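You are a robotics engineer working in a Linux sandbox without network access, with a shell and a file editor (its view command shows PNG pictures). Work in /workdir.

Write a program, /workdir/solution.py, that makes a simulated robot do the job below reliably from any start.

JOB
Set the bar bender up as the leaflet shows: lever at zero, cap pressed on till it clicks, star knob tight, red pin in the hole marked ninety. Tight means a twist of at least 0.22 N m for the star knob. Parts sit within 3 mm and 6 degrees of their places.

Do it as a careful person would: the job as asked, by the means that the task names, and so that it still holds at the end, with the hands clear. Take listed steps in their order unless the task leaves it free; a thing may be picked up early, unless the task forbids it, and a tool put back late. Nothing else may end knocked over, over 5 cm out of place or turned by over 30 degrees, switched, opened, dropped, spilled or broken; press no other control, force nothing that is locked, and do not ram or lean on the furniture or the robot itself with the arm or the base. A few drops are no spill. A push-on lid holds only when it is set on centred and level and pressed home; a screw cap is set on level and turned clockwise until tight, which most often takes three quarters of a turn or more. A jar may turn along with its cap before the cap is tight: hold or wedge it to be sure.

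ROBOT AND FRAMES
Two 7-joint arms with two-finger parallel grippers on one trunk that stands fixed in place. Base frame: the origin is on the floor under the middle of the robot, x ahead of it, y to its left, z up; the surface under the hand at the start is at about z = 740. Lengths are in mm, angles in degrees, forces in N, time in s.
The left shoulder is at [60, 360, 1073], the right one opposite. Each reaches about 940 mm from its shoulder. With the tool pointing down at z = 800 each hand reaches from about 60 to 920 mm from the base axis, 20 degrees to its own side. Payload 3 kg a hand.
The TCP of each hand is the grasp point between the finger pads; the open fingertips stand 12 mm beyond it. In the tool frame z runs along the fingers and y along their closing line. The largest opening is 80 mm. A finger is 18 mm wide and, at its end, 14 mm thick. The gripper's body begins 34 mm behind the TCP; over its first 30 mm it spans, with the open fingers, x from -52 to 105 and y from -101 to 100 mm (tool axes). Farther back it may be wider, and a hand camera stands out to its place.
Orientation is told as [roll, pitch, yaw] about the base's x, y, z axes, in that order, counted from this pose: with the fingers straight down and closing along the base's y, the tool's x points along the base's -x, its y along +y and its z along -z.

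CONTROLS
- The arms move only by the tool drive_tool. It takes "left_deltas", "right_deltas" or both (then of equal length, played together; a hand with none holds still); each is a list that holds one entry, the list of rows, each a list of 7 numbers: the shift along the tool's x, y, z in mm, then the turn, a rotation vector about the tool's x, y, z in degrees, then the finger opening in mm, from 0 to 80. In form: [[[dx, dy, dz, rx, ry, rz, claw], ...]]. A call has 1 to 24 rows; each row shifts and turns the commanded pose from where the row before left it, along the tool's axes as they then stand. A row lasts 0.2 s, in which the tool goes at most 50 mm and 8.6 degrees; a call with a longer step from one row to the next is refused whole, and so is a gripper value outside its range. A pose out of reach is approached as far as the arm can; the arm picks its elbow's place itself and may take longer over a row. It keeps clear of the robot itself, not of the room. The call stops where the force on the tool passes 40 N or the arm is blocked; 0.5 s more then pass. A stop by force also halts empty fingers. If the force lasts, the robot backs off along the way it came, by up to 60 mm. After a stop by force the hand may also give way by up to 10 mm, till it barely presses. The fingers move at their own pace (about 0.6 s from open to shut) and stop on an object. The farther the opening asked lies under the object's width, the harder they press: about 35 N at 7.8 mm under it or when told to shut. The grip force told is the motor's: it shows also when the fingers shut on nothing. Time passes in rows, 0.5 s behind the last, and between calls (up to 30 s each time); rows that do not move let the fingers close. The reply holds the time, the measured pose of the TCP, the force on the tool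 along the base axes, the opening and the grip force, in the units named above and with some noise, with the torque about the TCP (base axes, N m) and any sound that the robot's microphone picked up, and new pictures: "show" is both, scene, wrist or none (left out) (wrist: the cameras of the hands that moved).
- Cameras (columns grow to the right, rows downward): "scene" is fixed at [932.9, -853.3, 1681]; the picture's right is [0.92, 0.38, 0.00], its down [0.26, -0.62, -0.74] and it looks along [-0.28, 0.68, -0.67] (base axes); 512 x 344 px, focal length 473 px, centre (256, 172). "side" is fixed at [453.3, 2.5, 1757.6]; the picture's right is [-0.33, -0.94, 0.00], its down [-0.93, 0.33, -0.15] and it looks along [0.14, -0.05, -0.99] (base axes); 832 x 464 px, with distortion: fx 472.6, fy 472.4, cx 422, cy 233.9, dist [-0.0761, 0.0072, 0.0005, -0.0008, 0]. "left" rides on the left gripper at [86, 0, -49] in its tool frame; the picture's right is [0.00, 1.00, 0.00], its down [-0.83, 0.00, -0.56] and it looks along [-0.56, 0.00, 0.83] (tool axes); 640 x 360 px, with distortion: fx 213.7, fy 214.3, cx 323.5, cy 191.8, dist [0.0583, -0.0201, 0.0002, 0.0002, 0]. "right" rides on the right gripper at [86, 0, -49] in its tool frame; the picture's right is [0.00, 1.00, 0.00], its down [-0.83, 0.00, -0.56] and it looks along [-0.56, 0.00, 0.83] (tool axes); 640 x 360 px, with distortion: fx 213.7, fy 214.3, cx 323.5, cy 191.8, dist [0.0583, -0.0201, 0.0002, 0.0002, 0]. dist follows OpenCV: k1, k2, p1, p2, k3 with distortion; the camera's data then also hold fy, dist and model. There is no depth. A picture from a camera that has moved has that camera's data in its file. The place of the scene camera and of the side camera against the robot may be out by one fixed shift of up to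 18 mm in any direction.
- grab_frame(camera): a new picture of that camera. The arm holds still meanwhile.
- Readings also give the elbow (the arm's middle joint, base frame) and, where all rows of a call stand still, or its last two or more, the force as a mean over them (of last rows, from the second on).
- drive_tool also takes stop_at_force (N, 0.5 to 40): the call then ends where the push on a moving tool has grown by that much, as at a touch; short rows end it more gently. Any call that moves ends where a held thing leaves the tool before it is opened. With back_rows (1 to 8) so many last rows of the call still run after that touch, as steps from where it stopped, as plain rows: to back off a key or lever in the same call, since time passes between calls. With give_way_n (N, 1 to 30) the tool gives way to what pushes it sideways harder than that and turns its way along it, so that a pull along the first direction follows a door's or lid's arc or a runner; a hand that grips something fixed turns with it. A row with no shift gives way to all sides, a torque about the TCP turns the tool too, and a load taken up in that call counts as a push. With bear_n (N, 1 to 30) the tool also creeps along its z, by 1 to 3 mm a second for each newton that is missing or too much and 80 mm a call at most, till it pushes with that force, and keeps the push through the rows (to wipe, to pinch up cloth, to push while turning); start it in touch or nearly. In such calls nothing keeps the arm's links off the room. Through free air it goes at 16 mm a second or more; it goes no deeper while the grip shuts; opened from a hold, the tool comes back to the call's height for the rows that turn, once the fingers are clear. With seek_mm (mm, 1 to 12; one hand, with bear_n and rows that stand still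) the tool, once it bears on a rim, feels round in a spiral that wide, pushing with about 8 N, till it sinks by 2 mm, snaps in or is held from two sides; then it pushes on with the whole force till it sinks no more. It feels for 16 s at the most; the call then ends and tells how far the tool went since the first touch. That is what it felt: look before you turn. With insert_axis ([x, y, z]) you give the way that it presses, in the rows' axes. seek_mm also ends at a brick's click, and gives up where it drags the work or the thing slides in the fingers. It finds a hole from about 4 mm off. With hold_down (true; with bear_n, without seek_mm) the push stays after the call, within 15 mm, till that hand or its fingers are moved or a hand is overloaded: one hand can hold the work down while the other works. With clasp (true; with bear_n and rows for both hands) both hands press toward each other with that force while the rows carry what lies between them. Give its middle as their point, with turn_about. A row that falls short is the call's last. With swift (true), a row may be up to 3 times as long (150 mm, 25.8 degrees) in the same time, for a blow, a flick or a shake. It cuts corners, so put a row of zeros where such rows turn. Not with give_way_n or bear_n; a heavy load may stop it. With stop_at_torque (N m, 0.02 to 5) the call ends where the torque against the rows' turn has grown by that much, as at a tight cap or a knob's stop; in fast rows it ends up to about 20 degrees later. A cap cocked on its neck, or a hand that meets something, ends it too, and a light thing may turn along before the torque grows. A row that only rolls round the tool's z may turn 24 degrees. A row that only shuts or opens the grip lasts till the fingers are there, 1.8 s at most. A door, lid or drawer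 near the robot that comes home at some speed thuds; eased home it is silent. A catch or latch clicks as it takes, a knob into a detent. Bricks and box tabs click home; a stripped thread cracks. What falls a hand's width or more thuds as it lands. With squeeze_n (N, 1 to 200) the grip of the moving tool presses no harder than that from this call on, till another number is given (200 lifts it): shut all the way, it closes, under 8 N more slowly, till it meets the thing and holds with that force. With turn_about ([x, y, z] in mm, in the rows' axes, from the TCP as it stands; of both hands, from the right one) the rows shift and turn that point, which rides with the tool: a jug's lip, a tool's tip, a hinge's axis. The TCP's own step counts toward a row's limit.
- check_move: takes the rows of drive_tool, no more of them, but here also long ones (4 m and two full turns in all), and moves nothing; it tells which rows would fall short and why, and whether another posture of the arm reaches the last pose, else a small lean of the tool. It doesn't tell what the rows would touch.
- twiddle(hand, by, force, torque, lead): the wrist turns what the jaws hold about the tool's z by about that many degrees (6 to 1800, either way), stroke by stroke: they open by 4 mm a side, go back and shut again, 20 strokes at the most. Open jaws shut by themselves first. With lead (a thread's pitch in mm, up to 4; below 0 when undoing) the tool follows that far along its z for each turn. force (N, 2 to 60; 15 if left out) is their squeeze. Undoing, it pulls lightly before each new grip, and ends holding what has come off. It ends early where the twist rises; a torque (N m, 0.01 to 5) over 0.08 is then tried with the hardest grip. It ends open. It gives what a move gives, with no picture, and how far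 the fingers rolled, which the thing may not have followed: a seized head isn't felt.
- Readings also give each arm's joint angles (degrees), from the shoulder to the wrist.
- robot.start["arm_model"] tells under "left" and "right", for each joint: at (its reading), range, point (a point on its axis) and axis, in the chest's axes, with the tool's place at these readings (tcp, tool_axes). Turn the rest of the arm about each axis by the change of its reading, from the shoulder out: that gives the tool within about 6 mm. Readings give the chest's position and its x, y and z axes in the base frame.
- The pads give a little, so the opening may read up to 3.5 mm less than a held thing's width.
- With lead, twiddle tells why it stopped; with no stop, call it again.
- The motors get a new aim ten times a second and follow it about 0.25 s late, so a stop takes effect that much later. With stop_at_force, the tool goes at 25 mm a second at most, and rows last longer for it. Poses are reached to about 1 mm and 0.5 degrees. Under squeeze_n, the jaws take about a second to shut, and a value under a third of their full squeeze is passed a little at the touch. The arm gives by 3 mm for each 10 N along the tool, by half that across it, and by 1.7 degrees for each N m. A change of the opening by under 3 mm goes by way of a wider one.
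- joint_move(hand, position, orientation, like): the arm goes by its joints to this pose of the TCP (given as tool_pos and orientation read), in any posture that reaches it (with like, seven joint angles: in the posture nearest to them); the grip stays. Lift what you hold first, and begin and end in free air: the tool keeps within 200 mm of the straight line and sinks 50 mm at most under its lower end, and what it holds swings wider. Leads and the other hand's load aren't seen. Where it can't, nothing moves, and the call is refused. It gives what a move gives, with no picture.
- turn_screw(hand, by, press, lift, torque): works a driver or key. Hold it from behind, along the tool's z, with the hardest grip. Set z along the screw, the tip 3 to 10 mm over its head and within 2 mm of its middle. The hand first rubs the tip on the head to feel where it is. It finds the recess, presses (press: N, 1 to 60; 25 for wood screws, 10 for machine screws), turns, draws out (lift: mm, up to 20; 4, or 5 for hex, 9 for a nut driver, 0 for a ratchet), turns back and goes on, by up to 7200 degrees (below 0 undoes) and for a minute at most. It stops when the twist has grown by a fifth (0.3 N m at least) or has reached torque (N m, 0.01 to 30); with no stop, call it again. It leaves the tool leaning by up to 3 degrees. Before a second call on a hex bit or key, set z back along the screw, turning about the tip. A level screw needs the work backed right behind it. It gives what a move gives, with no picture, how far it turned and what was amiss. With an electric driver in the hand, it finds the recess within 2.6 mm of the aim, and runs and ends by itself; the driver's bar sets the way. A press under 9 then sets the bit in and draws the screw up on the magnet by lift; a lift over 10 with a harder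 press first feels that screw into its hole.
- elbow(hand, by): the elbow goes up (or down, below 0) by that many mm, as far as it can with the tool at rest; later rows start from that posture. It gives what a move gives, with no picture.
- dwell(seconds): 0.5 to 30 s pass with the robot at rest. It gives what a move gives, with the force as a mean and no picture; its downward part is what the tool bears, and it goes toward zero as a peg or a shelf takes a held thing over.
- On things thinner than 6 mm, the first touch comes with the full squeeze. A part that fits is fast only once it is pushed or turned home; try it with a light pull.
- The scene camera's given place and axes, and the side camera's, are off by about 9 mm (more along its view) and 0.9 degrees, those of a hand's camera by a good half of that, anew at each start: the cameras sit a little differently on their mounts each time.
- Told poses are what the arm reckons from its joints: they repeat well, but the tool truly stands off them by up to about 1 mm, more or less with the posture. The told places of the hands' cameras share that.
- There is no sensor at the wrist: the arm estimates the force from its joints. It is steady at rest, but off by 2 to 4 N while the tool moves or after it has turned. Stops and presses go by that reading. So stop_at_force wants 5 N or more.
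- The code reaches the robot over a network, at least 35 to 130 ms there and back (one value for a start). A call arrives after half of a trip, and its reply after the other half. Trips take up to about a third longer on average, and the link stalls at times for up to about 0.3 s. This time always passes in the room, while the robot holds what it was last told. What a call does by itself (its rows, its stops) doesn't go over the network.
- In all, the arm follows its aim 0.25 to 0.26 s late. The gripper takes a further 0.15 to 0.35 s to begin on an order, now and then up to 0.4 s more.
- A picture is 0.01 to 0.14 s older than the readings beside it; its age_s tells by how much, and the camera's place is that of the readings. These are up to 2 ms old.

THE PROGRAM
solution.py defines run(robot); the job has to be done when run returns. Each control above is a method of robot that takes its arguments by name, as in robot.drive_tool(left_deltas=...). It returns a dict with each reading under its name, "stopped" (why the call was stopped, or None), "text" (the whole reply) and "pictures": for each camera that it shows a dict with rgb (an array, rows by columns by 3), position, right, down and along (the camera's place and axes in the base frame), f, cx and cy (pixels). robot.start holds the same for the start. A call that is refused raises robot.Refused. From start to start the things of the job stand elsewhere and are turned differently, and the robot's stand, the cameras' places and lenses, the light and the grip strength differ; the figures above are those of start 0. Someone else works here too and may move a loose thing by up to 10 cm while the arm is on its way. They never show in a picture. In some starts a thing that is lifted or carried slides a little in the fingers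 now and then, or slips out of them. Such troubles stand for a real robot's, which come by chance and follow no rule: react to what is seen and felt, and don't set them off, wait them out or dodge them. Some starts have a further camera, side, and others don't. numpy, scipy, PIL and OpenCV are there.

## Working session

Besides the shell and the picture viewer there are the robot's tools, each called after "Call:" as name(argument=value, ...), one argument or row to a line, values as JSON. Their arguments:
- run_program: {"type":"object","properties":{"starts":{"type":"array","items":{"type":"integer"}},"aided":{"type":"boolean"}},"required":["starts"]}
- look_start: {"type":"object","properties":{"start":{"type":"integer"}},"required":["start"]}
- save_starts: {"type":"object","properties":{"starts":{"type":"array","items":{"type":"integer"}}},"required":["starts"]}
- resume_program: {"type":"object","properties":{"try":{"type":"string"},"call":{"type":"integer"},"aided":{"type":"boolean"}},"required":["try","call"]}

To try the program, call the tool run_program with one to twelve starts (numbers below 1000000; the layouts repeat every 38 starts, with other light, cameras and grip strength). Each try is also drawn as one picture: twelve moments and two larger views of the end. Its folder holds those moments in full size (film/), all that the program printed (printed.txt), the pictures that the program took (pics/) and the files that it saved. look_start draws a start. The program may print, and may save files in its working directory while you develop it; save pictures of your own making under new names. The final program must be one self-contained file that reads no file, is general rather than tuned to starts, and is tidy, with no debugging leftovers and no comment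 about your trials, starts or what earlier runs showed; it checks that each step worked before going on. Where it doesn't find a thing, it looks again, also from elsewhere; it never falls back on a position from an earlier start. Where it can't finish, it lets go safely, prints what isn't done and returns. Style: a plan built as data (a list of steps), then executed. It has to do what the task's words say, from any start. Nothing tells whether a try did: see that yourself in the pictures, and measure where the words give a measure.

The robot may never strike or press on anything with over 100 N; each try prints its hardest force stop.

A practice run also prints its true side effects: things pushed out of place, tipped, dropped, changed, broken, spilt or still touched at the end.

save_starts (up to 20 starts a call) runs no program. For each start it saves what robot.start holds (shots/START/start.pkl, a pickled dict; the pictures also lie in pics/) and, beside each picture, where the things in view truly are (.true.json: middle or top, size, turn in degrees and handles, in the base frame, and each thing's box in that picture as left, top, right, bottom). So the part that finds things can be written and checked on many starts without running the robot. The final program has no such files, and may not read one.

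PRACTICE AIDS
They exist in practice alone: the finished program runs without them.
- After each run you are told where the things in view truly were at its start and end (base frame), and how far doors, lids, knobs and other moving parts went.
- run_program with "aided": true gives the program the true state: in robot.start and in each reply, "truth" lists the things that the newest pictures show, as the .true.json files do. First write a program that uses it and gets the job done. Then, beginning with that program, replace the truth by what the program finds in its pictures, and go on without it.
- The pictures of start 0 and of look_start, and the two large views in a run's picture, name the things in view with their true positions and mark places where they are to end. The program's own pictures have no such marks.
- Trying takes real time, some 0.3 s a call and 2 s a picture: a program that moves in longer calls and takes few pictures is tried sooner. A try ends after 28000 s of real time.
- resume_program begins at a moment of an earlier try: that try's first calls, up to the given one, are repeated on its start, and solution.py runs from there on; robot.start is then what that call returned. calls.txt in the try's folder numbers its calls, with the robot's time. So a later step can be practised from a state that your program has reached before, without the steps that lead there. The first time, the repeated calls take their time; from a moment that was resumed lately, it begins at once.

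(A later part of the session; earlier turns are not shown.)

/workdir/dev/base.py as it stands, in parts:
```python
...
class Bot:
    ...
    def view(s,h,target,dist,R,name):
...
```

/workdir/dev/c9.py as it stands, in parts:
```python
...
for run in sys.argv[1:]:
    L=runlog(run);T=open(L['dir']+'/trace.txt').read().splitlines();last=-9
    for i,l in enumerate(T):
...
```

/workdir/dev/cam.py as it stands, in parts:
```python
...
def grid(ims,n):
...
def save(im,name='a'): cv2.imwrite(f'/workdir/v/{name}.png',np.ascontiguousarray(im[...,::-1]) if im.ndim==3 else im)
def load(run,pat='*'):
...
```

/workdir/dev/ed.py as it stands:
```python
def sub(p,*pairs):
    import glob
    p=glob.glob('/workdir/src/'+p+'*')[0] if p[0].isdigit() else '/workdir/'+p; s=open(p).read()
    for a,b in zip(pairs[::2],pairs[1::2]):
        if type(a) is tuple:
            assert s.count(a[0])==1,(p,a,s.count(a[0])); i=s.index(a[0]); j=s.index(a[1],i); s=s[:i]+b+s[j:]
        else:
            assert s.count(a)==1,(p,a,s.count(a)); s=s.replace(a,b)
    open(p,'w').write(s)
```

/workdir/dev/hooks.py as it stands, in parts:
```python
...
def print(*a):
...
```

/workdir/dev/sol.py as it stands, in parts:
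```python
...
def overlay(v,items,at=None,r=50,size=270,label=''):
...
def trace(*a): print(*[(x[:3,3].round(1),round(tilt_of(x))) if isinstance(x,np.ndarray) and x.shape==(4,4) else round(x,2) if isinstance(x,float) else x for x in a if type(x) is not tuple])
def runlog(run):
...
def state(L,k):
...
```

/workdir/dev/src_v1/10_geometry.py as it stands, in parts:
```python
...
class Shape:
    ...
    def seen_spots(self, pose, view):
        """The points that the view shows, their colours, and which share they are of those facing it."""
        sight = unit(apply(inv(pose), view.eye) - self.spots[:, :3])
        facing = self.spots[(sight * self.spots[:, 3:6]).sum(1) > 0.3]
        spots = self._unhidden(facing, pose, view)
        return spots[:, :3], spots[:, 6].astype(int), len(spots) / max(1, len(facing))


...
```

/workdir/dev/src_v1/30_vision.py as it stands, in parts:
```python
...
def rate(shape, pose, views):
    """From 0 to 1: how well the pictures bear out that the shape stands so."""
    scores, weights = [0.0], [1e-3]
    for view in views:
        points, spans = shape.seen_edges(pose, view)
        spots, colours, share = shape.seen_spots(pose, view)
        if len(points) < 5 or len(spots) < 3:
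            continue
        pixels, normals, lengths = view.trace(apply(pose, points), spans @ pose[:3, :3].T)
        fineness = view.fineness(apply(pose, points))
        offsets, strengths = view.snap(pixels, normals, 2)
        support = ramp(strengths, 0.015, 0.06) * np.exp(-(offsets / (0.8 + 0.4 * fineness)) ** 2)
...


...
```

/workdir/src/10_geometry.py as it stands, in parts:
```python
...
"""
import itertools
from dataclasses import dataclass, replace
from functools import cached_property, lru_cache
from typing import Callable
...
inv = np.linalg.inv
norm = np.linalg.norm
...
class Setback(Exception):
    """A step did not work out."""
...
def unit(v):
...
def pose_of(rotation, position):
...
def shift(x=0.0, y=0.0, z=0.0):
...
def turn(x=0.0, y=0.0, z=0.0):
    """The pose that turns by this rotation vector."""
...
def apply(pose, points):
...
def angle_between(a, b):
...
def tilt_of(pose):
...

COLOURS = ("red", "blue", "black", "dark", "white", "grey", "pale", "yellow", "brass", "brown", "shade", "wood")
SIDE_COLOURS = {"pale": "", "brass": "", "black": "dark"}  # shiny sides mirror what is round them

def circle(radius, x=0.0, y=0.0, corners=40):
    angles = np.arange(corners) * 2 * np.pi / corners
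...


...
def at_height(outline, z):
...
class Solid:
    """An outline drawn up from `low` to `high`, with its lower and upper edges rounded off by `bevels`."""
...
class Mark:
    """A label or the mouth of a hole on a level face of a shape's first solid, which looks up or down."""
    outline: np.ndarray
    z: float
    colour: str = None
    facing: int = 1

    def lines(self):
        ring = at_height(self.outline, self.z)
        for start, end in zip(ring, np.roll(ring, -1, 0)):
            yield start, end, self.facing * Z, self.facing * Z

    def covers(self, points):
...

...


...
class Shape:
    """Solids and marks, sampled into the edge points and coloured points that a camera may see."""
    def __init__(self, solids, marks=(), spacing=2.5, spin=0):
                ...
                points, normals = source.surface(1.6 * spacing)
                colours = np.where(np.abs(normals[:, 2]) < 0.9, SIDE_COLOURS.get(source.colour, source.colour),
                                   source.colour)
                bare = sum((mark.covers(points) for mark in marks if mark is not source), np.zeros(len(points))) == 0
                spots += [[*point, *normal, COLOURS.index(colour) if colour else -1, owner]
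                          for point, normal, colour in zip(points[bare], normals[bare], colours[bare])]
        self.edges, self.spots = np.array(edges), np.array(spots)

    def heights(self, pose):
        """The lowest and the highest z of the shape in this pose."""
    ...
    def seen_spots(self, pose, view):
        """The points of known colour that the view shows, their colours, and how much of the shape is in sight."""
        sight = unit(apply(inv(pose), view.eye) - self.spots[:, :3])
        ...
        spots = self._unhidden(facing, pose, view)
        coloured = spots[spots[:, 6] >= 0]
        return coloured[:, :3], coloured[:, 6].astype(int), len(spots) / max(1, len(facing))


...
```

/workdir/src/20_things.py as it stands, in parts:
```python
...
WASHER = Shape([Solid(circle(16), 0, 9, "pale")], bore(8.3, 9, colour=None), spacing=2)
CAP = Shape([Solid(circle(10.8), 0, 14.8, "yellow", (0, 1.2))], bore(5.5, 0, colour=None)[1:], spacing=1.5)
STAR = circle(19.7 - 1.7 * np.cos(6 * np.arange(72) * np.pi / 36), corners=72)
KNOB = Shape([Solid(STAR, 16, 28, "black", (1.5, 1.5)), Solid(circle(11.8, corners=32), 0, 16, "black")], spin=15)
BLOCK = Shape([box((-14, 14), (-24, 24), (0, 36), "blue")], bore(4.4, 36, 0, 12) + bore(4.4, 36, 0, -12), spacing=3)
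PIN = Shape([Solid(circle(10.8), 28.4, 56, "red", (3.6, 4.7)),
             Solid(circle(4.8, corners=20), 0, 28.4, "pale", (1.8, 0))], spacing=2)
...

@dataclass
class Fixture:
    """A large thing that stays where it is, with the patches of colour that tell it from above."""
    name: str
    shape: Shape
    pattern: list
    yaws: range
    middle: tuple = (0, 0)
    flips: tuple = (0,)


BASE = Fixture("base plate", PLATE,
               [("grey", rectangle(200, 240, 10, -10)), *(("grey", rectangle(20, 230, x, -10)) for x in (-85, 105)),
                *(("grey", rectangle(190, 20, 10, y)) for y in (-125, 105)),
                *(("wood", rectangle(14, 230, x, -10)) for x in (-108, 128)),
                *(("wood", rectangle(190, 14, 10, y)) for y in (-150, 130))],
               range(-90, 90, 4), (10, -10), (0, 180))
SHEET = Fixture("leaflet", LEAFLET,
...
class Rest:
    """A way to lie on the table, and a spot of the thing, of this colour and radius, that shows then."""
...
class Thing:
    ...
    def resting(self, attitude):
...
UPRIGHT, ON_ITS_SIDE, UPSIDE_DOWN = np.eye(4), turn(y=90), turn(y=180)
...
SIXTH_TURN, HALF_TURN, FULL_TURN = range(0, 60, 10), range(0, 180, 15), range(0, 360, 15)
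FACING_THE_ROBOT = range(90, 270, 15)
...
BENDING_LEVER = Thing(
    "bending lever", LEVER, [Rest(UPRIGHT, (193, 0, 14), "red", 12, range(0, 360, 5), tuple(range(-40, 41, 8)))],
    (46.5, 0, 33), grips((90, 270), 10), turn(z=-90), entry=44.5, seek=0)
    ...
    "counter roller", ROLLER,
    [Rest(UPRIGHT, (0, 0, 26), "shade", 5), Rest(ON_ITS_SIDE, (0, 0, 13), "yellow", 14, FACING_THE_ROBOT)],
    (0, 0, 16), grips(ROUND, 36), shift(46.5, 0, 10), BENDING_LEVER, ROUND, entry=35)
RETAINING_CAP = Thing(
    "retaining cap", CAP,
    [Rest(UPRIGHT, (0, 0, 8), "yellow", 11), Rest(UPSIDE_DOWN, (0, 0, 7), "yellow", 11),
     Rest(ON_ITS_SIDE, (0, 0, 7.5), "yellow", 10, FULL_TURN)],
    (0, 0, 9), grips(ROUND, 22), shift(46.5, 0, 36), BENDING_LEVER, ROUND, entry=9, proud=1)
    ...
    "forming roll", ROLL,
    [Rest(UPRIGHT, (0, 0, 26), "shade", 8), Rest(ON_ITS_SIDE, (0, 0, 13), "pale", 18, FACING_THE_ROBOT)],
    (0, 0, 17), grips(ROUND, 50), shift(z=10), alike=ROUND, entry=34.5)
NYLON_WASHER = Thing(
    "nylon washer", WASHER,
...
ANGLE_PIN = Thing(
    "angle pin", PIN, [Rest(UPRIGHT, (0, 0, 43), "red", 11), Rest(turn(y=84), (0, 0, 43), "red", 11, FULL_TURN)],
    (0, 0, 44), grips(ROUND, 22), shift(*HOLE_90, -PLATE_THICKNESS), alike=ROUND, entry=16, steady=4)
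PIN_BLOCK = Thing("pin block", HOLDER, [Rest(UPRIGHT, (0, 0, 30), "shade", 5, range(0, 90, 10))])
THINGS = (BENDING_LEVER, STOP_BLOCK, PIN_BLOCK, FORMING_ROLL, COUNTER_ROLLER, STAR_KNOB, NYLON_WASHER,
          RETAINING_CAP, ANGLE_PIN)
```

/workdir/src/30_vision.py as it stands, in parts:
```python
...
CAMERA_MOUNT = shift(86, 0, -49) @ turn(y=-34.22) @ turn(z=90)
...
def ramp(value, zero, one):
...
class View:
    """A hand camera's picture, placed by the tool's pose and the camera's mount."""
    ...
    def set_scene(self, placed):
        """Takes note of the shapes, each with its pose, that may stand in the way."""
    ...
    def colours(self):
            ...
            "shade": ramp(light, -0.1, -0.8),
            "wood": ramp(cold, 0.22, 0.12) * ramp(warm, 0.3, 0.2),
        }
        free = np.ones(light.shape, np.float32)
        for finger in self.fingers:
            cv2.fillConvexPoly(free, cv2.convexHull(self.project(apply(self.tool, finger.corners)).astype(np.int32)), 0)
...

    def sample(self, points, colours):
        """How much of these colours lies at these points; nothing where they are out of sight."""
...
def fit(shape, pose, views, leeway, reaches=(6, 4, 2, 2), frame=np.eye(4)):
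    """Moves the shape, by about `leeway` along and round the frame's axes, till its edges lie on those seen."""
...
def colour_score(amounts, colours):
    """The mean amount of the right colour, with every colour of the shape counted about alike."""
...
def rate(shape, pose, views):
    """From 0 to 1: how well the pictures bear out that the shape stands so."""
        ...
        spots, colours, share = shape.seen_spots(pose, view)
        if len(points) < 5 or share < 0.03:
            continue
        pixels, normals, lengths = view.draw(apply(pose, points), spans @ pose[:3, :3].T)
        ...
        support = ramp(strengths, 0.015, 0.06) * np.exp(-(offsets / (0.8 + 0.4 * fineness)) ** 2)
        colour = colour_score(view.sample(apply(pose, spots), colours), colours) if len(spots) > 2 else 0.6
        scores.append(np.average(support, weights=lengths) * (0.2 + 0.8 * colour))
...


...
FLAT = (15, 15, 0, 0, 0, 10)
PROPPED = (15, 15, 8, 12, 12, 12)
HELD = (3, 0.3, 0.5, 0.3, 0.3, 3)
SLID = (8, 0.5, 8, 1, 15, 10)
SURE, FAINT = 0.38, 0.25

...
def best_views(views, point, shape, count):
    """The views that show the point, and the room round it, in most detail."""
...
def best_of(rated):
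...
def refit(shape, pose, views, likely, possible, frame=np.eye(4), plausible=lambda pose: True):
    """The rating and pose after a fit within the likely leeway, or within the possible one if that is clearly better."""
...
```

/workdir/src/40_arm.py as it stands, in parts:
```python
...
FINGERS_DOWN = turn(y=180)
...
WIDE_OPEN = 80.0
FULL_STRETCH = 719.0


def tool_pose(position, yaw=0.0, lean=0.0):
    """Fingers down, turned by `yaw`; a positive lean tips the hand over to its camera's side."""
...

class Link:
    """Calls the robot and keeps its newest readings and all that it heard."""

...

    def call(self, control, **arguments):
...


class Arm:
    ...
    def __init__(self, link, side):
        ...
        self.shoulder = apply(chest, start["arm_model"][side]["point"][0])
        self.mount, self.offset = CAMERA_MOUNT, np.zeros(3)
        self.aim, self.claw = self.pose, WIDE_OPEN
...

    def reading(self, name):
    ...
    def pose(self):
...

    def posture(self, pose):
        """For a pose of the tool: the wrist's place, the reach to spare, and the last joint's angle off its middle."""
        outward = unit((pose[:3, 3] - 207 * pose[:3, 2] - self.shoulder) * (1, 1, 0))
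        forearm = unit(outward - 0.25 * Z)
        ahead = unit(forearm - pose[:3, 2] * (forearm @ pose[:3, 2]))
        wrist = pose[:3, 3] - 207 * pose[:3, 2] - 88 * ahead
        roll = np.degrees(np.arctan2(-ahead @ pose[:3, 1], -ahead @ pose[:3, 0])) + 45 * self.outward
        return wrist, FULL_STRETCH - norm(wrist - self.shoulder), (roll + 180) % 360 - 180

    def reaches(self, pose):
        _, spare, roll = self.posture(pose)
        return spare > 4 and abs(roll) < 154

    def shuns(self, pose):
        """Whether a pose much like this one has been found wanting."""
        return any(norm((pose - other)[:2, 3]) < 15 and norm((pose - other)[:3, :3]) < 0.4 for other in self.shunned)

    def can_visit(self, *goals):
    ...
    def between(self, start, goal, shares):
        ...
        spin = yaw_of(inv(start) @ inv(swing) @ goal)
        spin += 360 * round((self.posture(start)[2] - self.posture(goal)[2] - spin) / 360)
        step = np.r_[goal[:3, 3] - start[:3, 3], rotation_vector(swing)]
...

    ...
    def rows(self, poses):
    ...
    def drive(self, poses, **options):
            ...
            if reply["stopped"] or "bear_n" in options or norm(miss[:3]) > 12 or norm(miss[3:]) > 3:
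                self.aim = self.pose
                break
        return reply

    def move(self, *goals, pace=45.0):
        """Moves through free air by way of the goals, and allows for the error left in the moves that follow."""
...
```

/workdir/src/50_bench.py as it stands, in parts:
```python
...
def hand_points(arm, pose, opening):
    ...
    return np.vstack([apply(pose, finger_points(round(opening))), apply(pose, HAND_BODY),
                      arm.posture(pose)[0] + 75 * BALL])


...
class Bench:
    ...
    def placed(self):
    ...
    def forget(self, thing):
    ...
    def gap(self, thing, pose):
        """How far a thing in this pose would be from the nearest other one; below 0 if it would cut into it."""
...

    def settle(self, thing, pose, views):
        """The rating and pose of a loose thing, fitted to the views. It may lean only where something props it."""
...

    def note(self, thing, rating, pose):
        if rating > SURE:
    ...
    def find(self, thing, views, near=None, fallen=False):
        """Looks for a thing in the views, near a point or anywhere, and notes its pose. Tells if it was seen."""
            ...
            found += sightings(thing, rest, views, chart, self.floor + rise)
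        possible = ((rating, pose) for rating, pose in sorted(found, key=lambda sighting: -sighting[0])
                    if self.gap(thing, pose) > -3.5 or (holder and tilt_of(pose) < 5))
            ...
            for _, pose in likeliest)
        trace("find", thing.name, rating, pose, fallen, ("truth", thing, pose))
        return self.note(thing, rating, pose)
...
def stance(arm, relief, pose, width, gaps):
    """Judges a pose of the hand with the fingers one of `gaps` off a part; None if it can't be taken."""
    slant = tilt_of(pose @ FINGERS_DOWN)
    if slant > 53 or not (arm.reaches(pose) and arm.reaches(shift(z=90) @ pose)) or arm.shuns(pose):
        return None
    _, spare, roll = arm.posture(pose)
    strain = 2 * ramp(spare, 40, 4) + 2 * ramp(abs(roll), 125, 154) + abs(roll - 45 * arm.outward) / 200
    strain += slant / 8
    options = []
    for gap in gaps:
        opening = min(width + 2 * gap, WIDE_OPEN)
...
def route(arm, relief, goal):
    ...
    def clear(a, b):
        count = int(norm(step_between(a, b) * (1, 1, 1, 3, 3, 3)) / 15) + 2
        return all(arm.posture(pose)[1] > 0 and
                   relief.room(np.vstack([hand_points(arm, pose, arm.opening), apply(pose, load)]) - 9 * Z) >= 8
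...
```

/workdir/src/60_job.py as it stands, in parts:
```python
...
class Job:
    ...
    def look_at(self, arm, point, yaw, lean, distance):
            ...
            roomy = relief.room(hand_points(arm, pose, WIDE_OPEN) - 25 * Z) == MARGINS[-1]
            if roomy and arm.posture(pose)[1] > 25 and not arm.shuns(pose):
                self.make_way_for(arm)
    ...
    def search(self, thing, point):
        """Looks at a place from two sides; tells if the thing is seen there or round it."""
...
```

```bash
cd /workdir/dev && python3 - <<'E'
from ed import sub
sub('10',
('COLOURS = (','def circle'),
'''COLOURS = ("red", "blue", "black", "dark", "white", "grey", "pale", "yellow", "brass", "brown", "shade", "odd", "wood")
MIRRORING = {"pale": "odd", "brass": "odd", "black": "dark"}  # how shiny faces look unless they face up
SIDE_COLOURS = np.array([COLOURS.index(MIRRORING.get(colour, colour)) for colour in COLOURS])


''',
('''                colours = np.where(np.abs(normals''','''        self.edges, self.spots'''),
'''                bare = sum((mark.covers(points) for mark in marks if mark is not source), np.zeros(len(points))) == 0
                spots += [[*point, *normal, COLOURS.index(source.colour), owner]
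                          for point, normal in zip(points[bare], normals[bare])]
''',
'''The points of known colour that the view shows, their colours, and how much of the shape is in sight.''','''The points that the view shows, their colours, and which share they are of those facing it.''',
('''        coloured = spots[''','''def box'''),
'''        colours = spots[:, 6].astype(int)
        colours = np.where(spots[:, 3:6] @ pose[2, :3] > 0.9, colours, SIDE_COLOURS[colours])
        return spots[:, :3], colours, len(spots) / max(1, len(facing))


''')
sub('30',
'''        if len(points) < 5 or share < 0.03:
''','''        if len(points) < 5 or len(spots) < 3:
''',''' if len(spots) > 2 else 0.6''','',
'''        free = np.ones(light.shape, np.float32)
''','''        contrast = np.abs(green - np.log(cv2.medianBlur(np.uint8(self.rgb[..., 1]), 121) + 8.0))
        planes["odd"] = 0.35 + 0.65 * np.max([1 - planes["wood"], planes["yellow"], ramp(contrast, 0.15, 0.5)], 0)
        free = np.ones(light.shape, np.float32)
''')
sub('20','''(0, 0, 13), "yellow", 14, FACING''','''(0, 0, 13), "odd", 15, FACING''','''(0, 0, 13), "pale", 18, FACING''','''(0, 0, 13), "odd", 18, FACING''',
('''    "angle pin", PIN, [''','''    (0, 0, 44), grips'''),'''    "angle pin", PIN,
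    [Rest(UPRIGHT, (0, 0, 43), "red", 11), Rest(UPSIDE_DOWN, (0, 0, 43), "red", 11),
     *(Rest(turn(y=tilt), (0, 0, 43), "red", 11, FULL_TURN) for tilt in (79, 90))],
''')
E
cat > f1.py <<'E'
from sol import *
import sol,re
cases=[]
for d in sorted(_g.glob('/workdir/runs/0*')) if (_g:=__import__('glob')) else 0:
    run=d.split('/')[-1].replace('_start','.')
    if int(run[:3])<17 or run[:3] in('018','019') or run in('021.17','021.12'): continue
    L=runlog(run);seen=[]
    for l in open(d+'/trace.txt'):
        if '== step' in l: k=int(l.split()[5])
        m=re.search(r' v(\d+) find (\w+ \w+) .* True',l)
        if m and k>2:
            i=int(m[1]);T=L['views'][i]['truth'].get(m[2])
            if not T and run=='023.10' and i in(120,129): T={120:dict(centre=[497,-208,750],tilt=90),129:dict(centre=[722,1,784],tilt=180)}[i]
            if not T: continue
            e=L['views'][i];c=e['told']@CAMERA_MOUNT;pt=c[:3,3]+c[:3,2]*(750-c[2,3])/c[2,2]
            if norm((pt-T['centre'])[:2])<130 and T['centre'] not in seen: seen.append(T['centre']);cases.append((run,k,i,m[2],pt,T))
pickle.dump(cases,open('cases.pkl','wb'));print(len(cases))
E
cat > f2.py <<'E'
from sol import *
import sol
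cases=[c for c in pickle.load(open('cases.pkl','rb')) if len(sys.argv)<3 or any(a in c[3] for a in sys.argv[2:])]
out=[]
def tr(*a): out.append(a)
sol.trace=tr
for run,k,i,name,pt,T in cases[int(sys.argv[1])::2]:
    L=runlog(run);b=state(L,k).bench;th={t.name:t for t in THINGS}[name];b.forget(th);t=time.time()
    b.find(th,[L['V'](i-1),L['V'](i)],pt,True);_,_,r,P,*_=out[-1];c=th.shape.corners
    e=norm(apply(P,(c.min(0)+c.max(0))/2)-T['centre']) if P is not None else -1
    print(f"{name.split()[1]} {run[1:]}/{i} {r:.2f} e{e:.1f} t{tilt_of(P) if P is not None else -1:.0f}/{T['tilt']} {time.time()-t:.0f}s")
E
cat > f2.sh <<'E'
export OMP_NUM_THREADS=1; python3 f2.py 0 $@ > /tmp/a & python3 f2.py 1 $@ > /tmp/b; wait; sort /tmp/a /tmp/b | paste - - - 
E
python3 f1.py; sh f2.sh
```

```text
57
block 23.10/107 0.79 e0.5 t90/90 2s	block 23.10/112 0.67 e0.4 t0/180 2s	cap 17.2/31 0.88 e1.2 t180/180 4s
cap 17.2/47 0.62 e0.5 t0/0 2s	cap 20.6/52 0.89 e1.3 t180/180 2s	cap 20.6/68 0.84 e1.0 t90/90 2s
cap 23.10/37 0.83 e1.1 t0/0 2s	cap 23.10/41 0.79 e0.7 t90/89 2s	cap 23.13/44 0.87 e0.5 t0/0 2s
cap 23.13/50 0.74 e0.4 t0/0 2s	cap 23.13/54 0.88 e0.9 t180/180 2s	cap 23.13/59 0.79 e0.9 t90/90 1s
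cap 23.5/37 0.68 e0.9 t180/180 2s	cap 23.5/41 0.68 e0.5 t180/180 2s	cap 23.5/46 0.75 e0.3 t90/90 2s
cap 23.5/50 0.66 e0.6 t0/0 2s	cap 23.6/38 0.85 e0.9 t180/180 2s	cap 23.6/43 0.81 e1.0 t90/90 2s
cap 23.7/43 0.83 e0.9 t180/180 1s	cap 23.7/47 0.86 e0.9 t180/180 2s	cap 23.7/52 0.76 e1.0 t90/90 1s
cap 23.7/56 0.69 e0.6 t0/0 1s	knob 21.18/46 0.60 e0.9 t65/65 20s	knob 23.10/98 0.62 e1.3 t65/65 17s
lever 22.18/21 0.81 e1.1 t0/0 12s	lever 23.9/21 0.00 e-1.0 t-1/118 9s	pin 17.1/55 0.64 e0.8 t90/91 3s
pin 21.15/53 0.82 e0.7 t0/0 6s	pin 22.11/54 0.88 e0.8 t0/0 4s	pin 22.18/58 0.80 e0.7 t0/0 3s
pin 23.10/120 0.70 e24.7 t90/90 3s	pin 23.10/129 0.81 e0.2 t180/180 2s	roll 17.4/39 0.78 e0.9 t0/0 5s
roll 23.10/50 0.71 e0.6 t90/90 5s	roll 23.13/68 0.71 e1.2 t90/90 5s	roll 23.5/59 0.58 e0.7 t90/90 5s
roll 23.7/65 0.62 e1.0 t90/90 4s	roller 20.10/29 0.81 e0.2 t0/0 5s	roller 20.13/29 0.83 e0.4 t0/0 5s
roller 20.5/27 0.75 e0.3 t0/0 5s	roller 20.6/27 0.79 e0.4 t0/0 5s	roller 20.6/39 0.41 e12.5 t90/90 6s
roller 20.6/44 0.80 e1.1 t0/180 6s	roller 20.7/27 0.79 e0.3 t0/0 5s	roller 20.9/27 0.84 e0.7 t0/0 6s
roller 22.16/27 0.73 e0.5 t0/0 5s	roller 22.17/22 0.83 e0.2 t0/0 6s	roller 23.10/29 0.38 e5.3 t0/90 5s
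roller 23.13/30 0.83 e1.2 t0/0 5s	roller 23.13/36 0.46 e5.4 t0/90 5s	roller 23.5/29 0.38 e7.9 t0/90 5s
roller 23.6/30 0.35 e132.0 t90/90 5s	roller 23.7/29 0.78 e0.7 t0/0 5s	roller 23.7/33 0.38 e11.4 t90/90 4s
washer 17.2/60 0.81 e1.1 t0/0 4s	washer 17.4/47 0.80 e0.7 t0/0 4s	washer 21.16/40 0.75 e0.5 t0/0 5s
```

```bash
cd /workdir/dev && cat > f3.py <<'E'
from sol import *
cases=pickle.load(open('cases.pkl','rb'));ims=[];im2=[]
for run,k,i,name,pt,T in cases:
    if f'{run[1:]}/{i}' not in sys.argv[1:]: continue
    L=runlog(run);b=state(L,k).bench;th={t.name:t for t in THINGS}[name];b.forget(th);vs=[L['V'](i-1),L['V'](i)]
    res=[]
    for y in range(0,180,15):
        P=shift(*T['centre'])@turn(z=y)@ON_ITS_SIDE@shift(z=-13);P=fit(th.shape,P,vs,(5,5,1,0,0,10));res.append((rate(th.shape,P,vs),P))
    r,P=best_of(res)
    for v in vs:
        s,c,sh=th.shape.seen_spots(P,v)
        ims.append(overlay(v,[(th.shape,P)],T['centre'],50,220,'%.2f c%.2f'%(rate(th.shape,P,[v]),colour_score(v.sample(apply(P,s),c),c))))
        w=View.__new__(View);w.__dict__.update(v.__dict__);w.rgb=np.dstack([v.colours[COLOURS.index(c)] for c in('odd','yellow','yellow')]);im2.append(overlay(w,[],T['centre'],50,220))
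save(grid(ims+im2,len(ims)))
E
python3 f3.py 23.10/29 23.5/29 23.6/30
```

```text
(no output)
```

View /workdir/v/a.png

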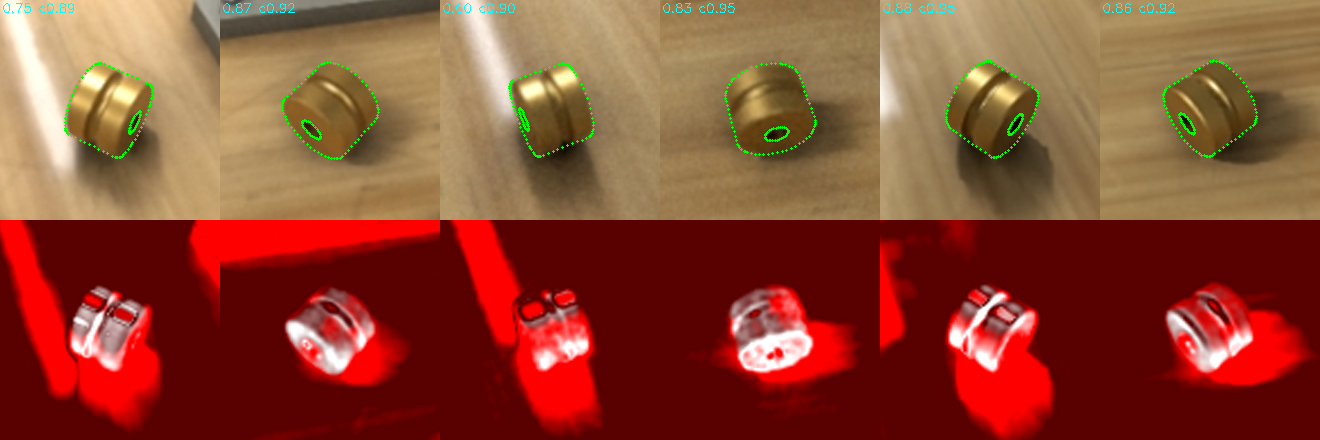

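```bash
cd /workdir/dev && python3 - <<'E'
from ed import sub
sub('20','''(0, 0, 13), "odd", 15, FACING''','''(0, 0, 13), "yellow", 14, FACING''',
'''    [Rest(UPRIGHT, (0, 0, 26), "shade", 8), Rest(ON_ITS_SIDE, (0, 0, 13), "odd", 18, FACING_THE_ROBOT)],
''','''    [Rest(UPRIGHT, (0, 0, 26), "shade", 8),
     *(Rest(ON_ITS_SIDE, (0, 0, 13), colour, 18, FACING_THE_ROBOT) for colour in ("pale", "odd"))],
''')
open('../src/30_vision.py','r+').write(open('../src/30_vision.py').read().rstrip('\n')+'''


def tumblings(thing, near, views, floor):
    """Yields the ratings and poses of a thing with its cue near a point, tumbled about till it covers its colours."""
    def fittest(turns, places, groups, count):
        clouds = points @ turns.inv().as_matrix() + places[:, None]
        scores = sum(colour_score(view.sample(clouds, colours), colours) for view in views)
        scores = (scores - ramp(clouds[..., 2].min(1), floor, floor - 15)).reshape(groups, -1)
        chosen = (np.argsort(-scores)[:, :count] + np.arange(groups)[:, None] * scores.shape[1]).ravel()
        return turns[chosen], places[chosen]

    shape, cue, random = thing.shape, np.array(thing.rests[-1].cue), np.random.default_rng(0)
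    spots = random.permutation(shape.spots[shape.spots[:, 6] != COLOURS.index("shade")])[:80]
    points, colours = spots[:, :3] - cue, SIDE_COLOURS[spots[:, 6].astype(int)]
    radii = np.sqrt((points ** 2).sum(1).mean() - (points ** 2).mean(0))
    turns, places = fittest(Rotation.random(8000, random), random.normal(near, 8, (8000, 3)), 1, 24)
    for spread in (8, 6, 4, 3, 2, 1):
        parents = np.repeat(np.arange(len(places)), 150)
        twists, moves = random.normal(0, spread, (2, len(parents), 3))
        turns, places = fittest(turns[parents] * Rotation.from_rotvec(twists / radii), places[parents] + moves / 2,
                                len(places), 1)
    for rotation, place in zip(turns.as_matrix(), places):
        pose = fit(shape, pose_of(rotation, place) @ shift(*-cue), views, TUMBLED, (8, 6, 4, 3, 2, 2))
        yield rate(shape, pose, views), pose


''')
sub('30','HELD = (','TUMBLED = (15, 15, 15, 25, 25, 25)\nHELD = (')
sub('50',
('    def settle(','    def note('),
'''    def is_propped(self, thing, pose):
        """Whether a thing in this pose would lean on another one."""
        return abs(self.gap(thing, pose)) < 3 and thing.shape.heights(pose)[0] > self.floor - 2.5

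    def settle(self, thing, pose, views):
        """The rating and pose of a loose thing, fitted to the views. It may lean only where something props it."""
        return refit(thing.shape, pose, views, FLAT, PROPPED, plausible=lambda leaning: self.is_propped(thing, leaning))

    def find_propped(self, thing, hints, views):
        """The best rating and pose of a thing that leans on another one, near one of a few rough poses."""
        places = []
        for place in (apply(pose, thing.rests[-1].cue) for pose in hints):
            if len(places) < 3 and all(norm(place - other) > 25 for other in places):
                places.append(place)
        return best_of((rating - 0.08, pose) for place in places
                       for rating, pose in tumblings(thing, place, views, self.floor) if self.is_propped(thing, pose))

''',
('        possible = (','''        trace("find"'''),
'''        poses = [pose for _, pose in sorted(found, key=lambda sighting: -sighting[0])]
        possible = (pose for pose in poses if self.gap(thing, pose) > -3.5 or (holder and tilt_of(pose) < 5))
        rating, pose = best_of(
            self.settle(thing, pose, best_views(views, apply(pose, thing.rests[0].cue), thing.shape, 3))
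            for pose in itertools.islice(possible, 6 if fallen else 1))
        if fallen and rating < CERTAIN:
            rating, pose = best_of([(rating, pose), self.find_propped(thing, poses, views)])
''')
sub('30','SURE, FAINT = 0.38, 0.25','CERTAIN, SURE, FAINT = 0.58, 0.38, 0.25')
E
sh f2.sh lever roll
```

```text
lever 22.18/21 0.81 e1.1 t0/0 12s	lever 23.9/21 0.47 e1.4 t116/118 13s	roll 17.4/39 0.78 e0.9 t0/0 7s
roll 23.10/50 0.71 e0.6 t90/90 7s	roll 23.13/68 0.71 e1.2 t90/90 7s	roll 23.5/59 0.58 e0.7 t90/90 13s
roll 23.7/65 0.62 e1.0 t90/90 6s	roller 20.10/29 0.81 e0.2 t0/0 3s	roller 20.13/29 0.83 e0.4 t0/0 3s
roller 20.5/27 0.75 e0.3 t0/0 3s	roller 20.6/27 0.79 e0.4 t0/0 3s	roller 20.6/39 0.85 e0.9 t90/90 3s
roller 20.6/44 0.80 e1.1 t0/180 3s	roller 20.7/27 0.79 e0.3 t0/0 3s	roller 20.9/27 0.84 e0.7 t0/0 3s
roller 22.16/27 0.73 e0.5 t0/0 4s	roller 22.17/22 0.83 e0.2 t0/0 4s	roller 23.10/29 0.81 e0.3 t90/90 3s
roller 23.13/30 0.83 e1.2 t0/0 3s	roller 23.13/36 0.75 e1.3 t90/90 3s	roller 23.5/29 0.71 e0.5 t90/90 3s
roller 23.6/30 0.87 e1.1 t90/90 3s	roller 23.7/29 0.78 e0.7 t0/0 3s	roller 23.7/33 0.75 e0.5 t90/90 4s
```

```bash
cd /workdir/dev && cat > f4.py <<'E'
from sol import *
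cases=[c for c in pickle.load(open('cases.pkl','rb'))];rng=np.random.default_rng(1)
for run,k,i,name,pt,T in cases[int(sys.argv[1])::2]:
    L=runlog(run);b=state(L,k).bench;th={t.name:t for t in THINGS}[name];b.forget(th);t=time.time();vs=[L['V'](i-1),L['V'](i)]
    for v in vs: v.set_scene(b.placed())
    near=np.array(T['centre'])+rng.normal(0,4,3)
    if th is BENDING_LEVER: near+=apply(turn(z=T['yaw']),(87,0,-8))
    r,P=best_of(tumblings(th,near,vs,b.floor));c=th.shape.corners
    e=norm(apply(P,(c.min(0)+c.max(0))/2)-T['centre'])
    print(f"{name.split()[1]} {r:.2f} e{e:.1f} t{tilt_of(P):.0f}/{T['tilt']}")
E
export OMP_NUM_THREADS=1; python3 f4.py 0 > /tmp/a & python3 f4.py 1 > /tmp/b; wait; sort /tmp/a /tmp/b | paste - - - - -
```

```text
block 0.29 e3.1 t75/180	block 0.78 e0.7 t91/90	cap 0.58 e0.7 t69/0	cap 0.58 e1.3 t71/0	cap 0.68 e0.6 t179/180
cap 0.69 e2.2 t2/180	cap 0.75 e0.2 t90/90	cap 0.75 e1.1 t5/0	cap 0.76 e0.7 t5/0	cap 0.77 e0.8 t90/90
cap 0.82 e0.7 t86/89	cap 0.83 e0.9 t93/90	cap 0.84 e1.1 t91/90	cap 0.86 e0.9 t90/90	cap 0.86 e1.0 t179/180
cap 0.87 e1.0 t1/0	cap 0.88 e0.9 t1/0	cap 0.88 e2.0 t1/180	cap 0.89 e0.9 t179/180	cap 0.89 e1.7 t2/180
cap 0.90 e1.8 t4/180	cap 0.91 e1.6 t1/180	knob 0.62 e0.7 t65/65	knob 0.66 e1.0 t68/65	lever 0.56 e1.3 t116/118
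lever 0.86 e1.4 t1/0	pin 0.37 e24.9 t151/0	pin 0.60 e2.8 t171/180	pin 0.66 e1.2 t93/91	pin 0.72 e24.7 t96/90
pin 0.82 e0.9 t2/0	pin 0.85 e0.8 t1/0	roll 0.45 e5.6 t79/90	roll 0.61 e0.6 t89/90	roll 0.63 e0.6 t91/90
roll 0.73 e0.4 t89/90	roll 0.80 e0.9 t1/0	roller 0.28 e44.7 t32/0	roller 0.38 e8.7 t59/180	roller 0.44 e11.6 t69/90
roller 0.44 e13.1 t90/0	roller 0.47 e4.1 t19/90	roller 0.48 e3.2 t18/90	roller 0.49 e6.4 t69/90	roller 0.51 e3.2 t72/0
roller 0.69 e0.7 t89/90	roller 0.77 e0.3 t179/0	roller 0.80 e0.7 t178/0	roller 0.80 e1.1 t90/90	roller 0.82 e0.3 t0/0
roller 0.84 e0.7 t0/0	roller 0.86 e1.4 t0/0	roller 0.87 e0.4 t1/0	roller 0.87 e0.5 t2/0	washer 0.77 e0.9 t1/0
washer 0.82 e0.5 t179/0	washer 0.82 e1.1 t179/0			
```

```bash
cd /workdir/dev && cat > f5.py <<'E'
from sol import *
cases=[c for c in pickle.load(open('cases.pkl','rb')) if 'cap' in c[3]];ims=[]
for run,k,i,name,pt,T in cases:
    L=runlog(run);b=state(L,k).bench;th=RETAINING_CAP;b.forget(th);vs=[L['V'](i-1),L['V'](i)]
    for v in vs: v.set_scene(b.placed())
    out=[]
    if T['tilt'] in(0,180): Ps=[shift(*T['centre'][:2],b.floor)@th.resting(a) for a in (UPRIGHT,UPSIDE_DOWN)]
    else:
        P=best_of((rate(CAP,p,vs),p) for p in (fit(CAP,shift(*T['centre'])@turn(z=y)@ON_ITS_SIDE@shift(z=-7.4),vs,FLAT) for y in range(0,360,15)))[1];Ps=[P,P@shift(z=14.8)@turn(x=180)]
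    Ps=[fit(CAP,p,vs,FLAT) for p in Ps]
    print(T['tilt'],np.array([rate(CAP,p,vs) for p in Ps]),end='; ')
    ims.append(overlay(vs[1],[],T['centre'],20,140,str(T['tilt'])))
save(grid(ims,10))
E
python3 f5.py
```

```text
180 [0.82 0.88]; 0 [0.62 0.47]; 180 [0.84 0.89]; 90 [0.83 0.81]; 0 [0.83 0.56]; 89 [0.79 0.72]; 0 [0.87 0.59]; 0 [0.74 0.53]; 180 [0.81 0.88]; 90 [0.73 0.65]; 180 [0.62 0.68]; 180 [0.62 0.68]; 90 [0.75 0.58]; 0 [0.66 0.5 ]; 180 [0.78 0.85]; 90 [0.82 0.64]; 180 [0.76 0.83]; 180 [0.81 0.86]; 90 [0.77 0.6 ]; 0 [0.69 0.52]; 
```

View /workdir/v/a.png

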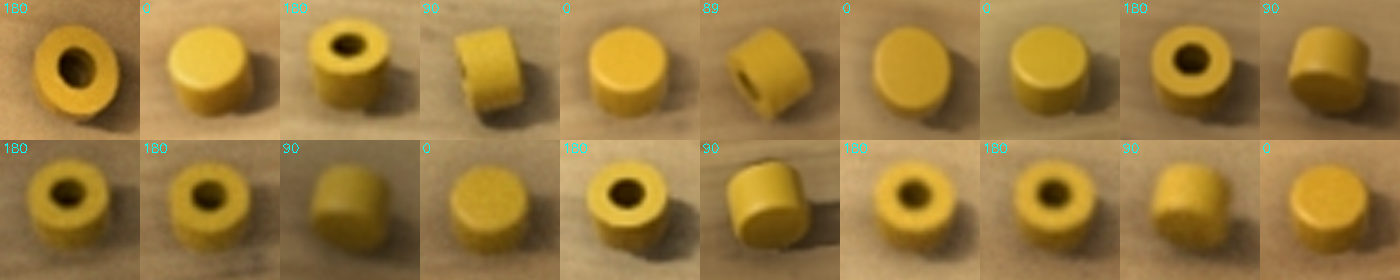

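```bash
cd /workdir/dev && python3 - <<'E'
from ed import sub
sub('10','"shade", "odd", "wood")','"shade",\n           "lit", "odd", "wood")',
'''    """A label or the mouth of a hole on a level face of a shape's first solid, which looks up or down."""''',
'''    """A label, a patch or the mouth of a hole on a level face of a shape's first solid, which looks up or down."""''',
'''    facing: int = 1

    def lines(self):
        ring = at_height(self.outline, self.z)
        for start, end in zip(ring, np.roll(ring, -1, 0)):
''','''    facing: int = 1
    edged: bool = True

    def lines(self):
        ring = at_height(self.outline, self.z)
        for start, end in zip(ring, np.roll(ring, -1, 0)) if self.edged else ():
''')
sub('20',('CAP = Shape','STAR ='),'''CAP = Shape([Solid(circle(10.8), 0, 14.8, "yellow", (0, 1.2))],
            [Mark(circle(5.5), 0, "shade", facing=-1), Mark(circle(5.5), 14.8, "lit", edged=False)], spacing=1.5)
''')
sub('30','''            "wood": ramp''','''            "lit": 1 - dark,
            "wood": ramp''')
sub('40',
'FULL_STRETCH = 719.0\n','UPPER_ARM, FOREARM = 326.5, 392.5\n',
('    def posture(self','    def shuns'),
'''    def posture(self, pose):
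        """How the arm would stand for a pose of the tool, with its elbow up."""
        axis, flange = pose[:3, 2], apply(pose, (0, 0, -207))
        wrist = flange + 88 * unit(self.shoulder - flange)
        for _ in range(3):
            x, y, z = wrist - self.shoulder
            span = math.hypot(x, y, z)
            fold = math.acos(min(1, (span ** 2 + FOREARM ** 2 - UPPER_ARM ** 2) / (2 * span * FOREARM)))
            slope, bearing = math.asin(z / span) - fold - 0.21, math.atan2(y, x)
            forearm = np.array([math.cos(slope) * math.cos(bearing), math.cos(slope) * math.sin(bearing), math.sin(slope)])
            ahead = unit(forearm - axis * (forearm @ axis))
            wrist = flange - 88 * ahead
        roll = np.degrees(np.arctan2(-ahead @ pose[:3, 1], -ahead @ pose[:3, 0])) + 45 * self.outward
        return Posture(wrist, UPPER_ARM + FOREARM - norm(wrist - self.shoulder), angle_between(forearm, axis),
                       (roll + 180) % 360 - 180)

''',
'''class Link:''','''@dataclass
class Posture:
    wrist: np.ndarray
    spare: float  # reach that is left
    bend: float   # of the hand against the forearm
    roll: float   # of the last joint, from the middle of its range

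    @property
    def is_possible(self):
        return self.spare > 4 and self.bend > 25 and abs(self.roll) < 154

    @property
    def strain(self):
        return 2 * (ramp(self.spare, 40, 4) + ramp(self.bend, 45, 25) + ramp(abs(self.roll), 120, 154))


class Link:''',
'self.posture(start)[2] - self.posture(goal)[2]','self.posture(start).roll - self.posture(goal).roll',
'''            self.aim = self.pose
            raise Setback(f"the {self.side} hand fell short by {norm(miss[:3]):.0f} mm ({reply['stopped']})")
''','''            self.aim = self.pose
            if not reply["stopped"]:
                self.shunned.append(goals[-1])
            raise Setback(reply["stopped"] or f"the {self.side} hand fell short by {norm(miss[:3]):.0f} mm")
''',
'''        self.mount, self.offset''','''        self.easy_joints = self.reading("joint angles")
        self.mount, self.offset''',
'''    def shuns(''','''    def is_twisted(self):
        """Whether the arm has wound itself into a posture far from the one with its elbow up."""
        return (np.abs(self.reading("joint angles")[[0, 1, 2, 4]]) > (85, 80, 75, 100)).any()

    def go_by_joints(self, pose):
        """Takes up a pose with the fingers straight down, in an easy posture."""
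        self.link.call("joint_move", hand=self.side, position=(pose[:3, 3] - self.offset).tolist(),
                       orientation=[0.0, 0.0, 0.0], like=self.easy_joints.tolist())
        self.aim = self.pose

    def shuns(''')
sub('10','import itertools\n','import itertools\nimport math\n')
sub('50','arm.posture(pose)[0] + 75','arm.posture(pose).wrist + 75','arm.posture(pose)[1] > 0','arm.posture(pose).spare > 0',
('    slant = tilt_of(pose @ FINGERS_DOWN)','    options = []'),
'''    slant = tilt_of(pose @ FINGERS_DOWN)
    if slant > 53 or arm.shuns(pose):
        return None
    posture = arm.posture(pose)
    if not (posture.is_possible and arm.posture(shift(z=90) @ pose).is_possible):
        return None
    strain = posture.strain + abs(posture.roll - 45 * arm.outward) / 200 + slant / 8
''')
sub('60','arm.posture(pose)[1] > 25','arm.posture(pose).spare > 25')
E
cat > p1.py <<'E'
from sol import *
for run in ('22.7','22.11','22.16','22.10','23.10','23.13'):
    L=runlog(run);j=state(L,3);rows=[]
    for c in L['calls']:
        if c[0]!='drive_tool': continue
        for a in j.arms:
            if a.side+'_deltas' in c[1]:
                j.link.readings=c[2];p=a.posture(a.pose);q=a.reading('joint angles');rows.append([*q,p.bend-q[5],p.roll-(q[6]+45)*a.outward,tilt_of(a.pose@FINGERS_DOWN),p.bend,a.pose[2,3]])
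    R=np.array(rows);print(run,R.min(0).round(),R.max(0).round(),R[:,7:9].std(0),'\n  parked',abs(R[R[:,-1]>1060]).max(0)[:7])
for s,p in(('right',tool_pose((488,45,760),130.7,-51)),('right',tool_pose((749.6,-18.9,810),30,39)),('left',tool_pose((520,174,760),-20,34)),('right',tool_pose((451,-124,763),179,-50)),('left',tool_pose((461,290,763),178,-51)),('right',tool_pose((290,-247,900),70,0))):
    print(j.arms[s=='right'].posture(p))
E
python3 p1.py; python3 f5.py
```

```text
22.7 [ -32.  -32.  -19.   48.  -37.    9. -136.   -5.  -19.    0.    8.  755.] [  43.   74.   43.  150.    6.   76.   63.    3.   18.   25.   75. 1073.] [1.25 6.64] 
  parked [ 31.8  32.2  12.9 149.6   8.1  62.3  29.2]
22.11 [ -64.  -37.  -24.   42.  -42.    5. -141.   -8.  -28.    0.    4.  754.] [  35.   75.   45.  151.   21.   75.   71.    3.   20.   25.   74. 1073.] [1.86 9.66] 
  parked [ 63.7  37.4  33.2 149.9  21.4  65.7  45.5]
22.16 [ -34.  -34.  -21.   44.  -39.   -2. -136.   -7.  -71.    0.    6.  754.] [  37.   73.   50.  151.    6.   73.   72.    7.   30.   25.   72. 1072.] [ 1.67 11.4 ] 
  parked [ 23.7  33.7  20.9 150.5  12.5  63.   25.8]
22.10 [ -29.  -37.  -32.   68.  -44.    1. -145.   -8.  -64.    0.    1.  755.] [  49.   60.   50.  164.   21.   66.   72.    5.   31.   25.   65. 1074.] [ 1.34 11.  ] 
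  parked [ 27.7  37.2  32.  149.9  20.7  65.2  27.5]
23.10 [-151.  -85. -145.   55.  -85.  -33. -208.  -56. -260.    0.    5.  755.] [ 164.   89.  145.  156.  142.  103.   96.   70.  220.   52.   98. 1073.] [20.5  50.71] 
  parked [147.4  83.5 145.  149.8  60.3 103.2  61.2]
23.13 [-132.  -84. -145.   56. -135.  -24. -148.  -56. -266.    0.    8.  755.] [ 160.   99.  133.  157.  139.  115.  119.   61.  321.   52.   92. 1071.] [24.28 67.81] 
  parked [126.1  83.7 145.3 149.8  60.5 102.9  55.9]
Posture(wrist=array([375.7 , 100.05, 946.95]), spare=np.float64(147.0002701431605), bend=np.float64(64.43330367805208), roll=np.float64(-10.977397599916856))
Posture(wrist=array([ 679.78,  -28.23, 1023.61]), spare=np.float64(14.371150178784319), bend=np.float64(7.982296259721205), roll=np.float64(117.24890151500944))
Posture(wrist=array([481.12, 192.54, 980.77]), spare=np.float64(256.412916903221), bend=np.float64(11.524549676680214), roll=np.float64(-137.68360217060848))
Posture(wrist=array([ 347.9 , -137.33,  962.47]), spare=np.float64(338.68716863185426), bend=np.float64(41.98446842046571), roll=np.float64(-35.099652189049436))
Posture(wrist=array([355.62, 295.38, 961.65]), spare=np.float64(396.4405321061141), bend=np.float64(46.561858934473435), roll=np.float64(43.893610822740015))
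Posture(wrist=array([ 211.04, -285.84, 1107.  ]), spare=np.float64(547.4333667729226), bend=np.float64(34.21129109123876), roll=np.float64(-1.194546541509908))
180 [0.71 0.86]; 0 [0.68 0.37]; 180 [0.76 0.87]; 90 [0.83 0.77]; 0 [0.84 0.44]; 89 [0.78 0.7 ]; 0 [0.87 0.44]; 0 [0.76 0.41]; 180 [0.72 0.85]; 90 [0.72 0.62]; 180 [0.57 0.74]; 180 [0.56 0.73]; 90 [0.75 0.55]; 0 [0.72 0.39]; 180 [0.7  0.83]; 90 [0.82 0.61]; 180 [0.72 0.79]; 180 [0.76 0.83]; 90 [0.77 0.56]; 0 [0.72 0.41]; 
```

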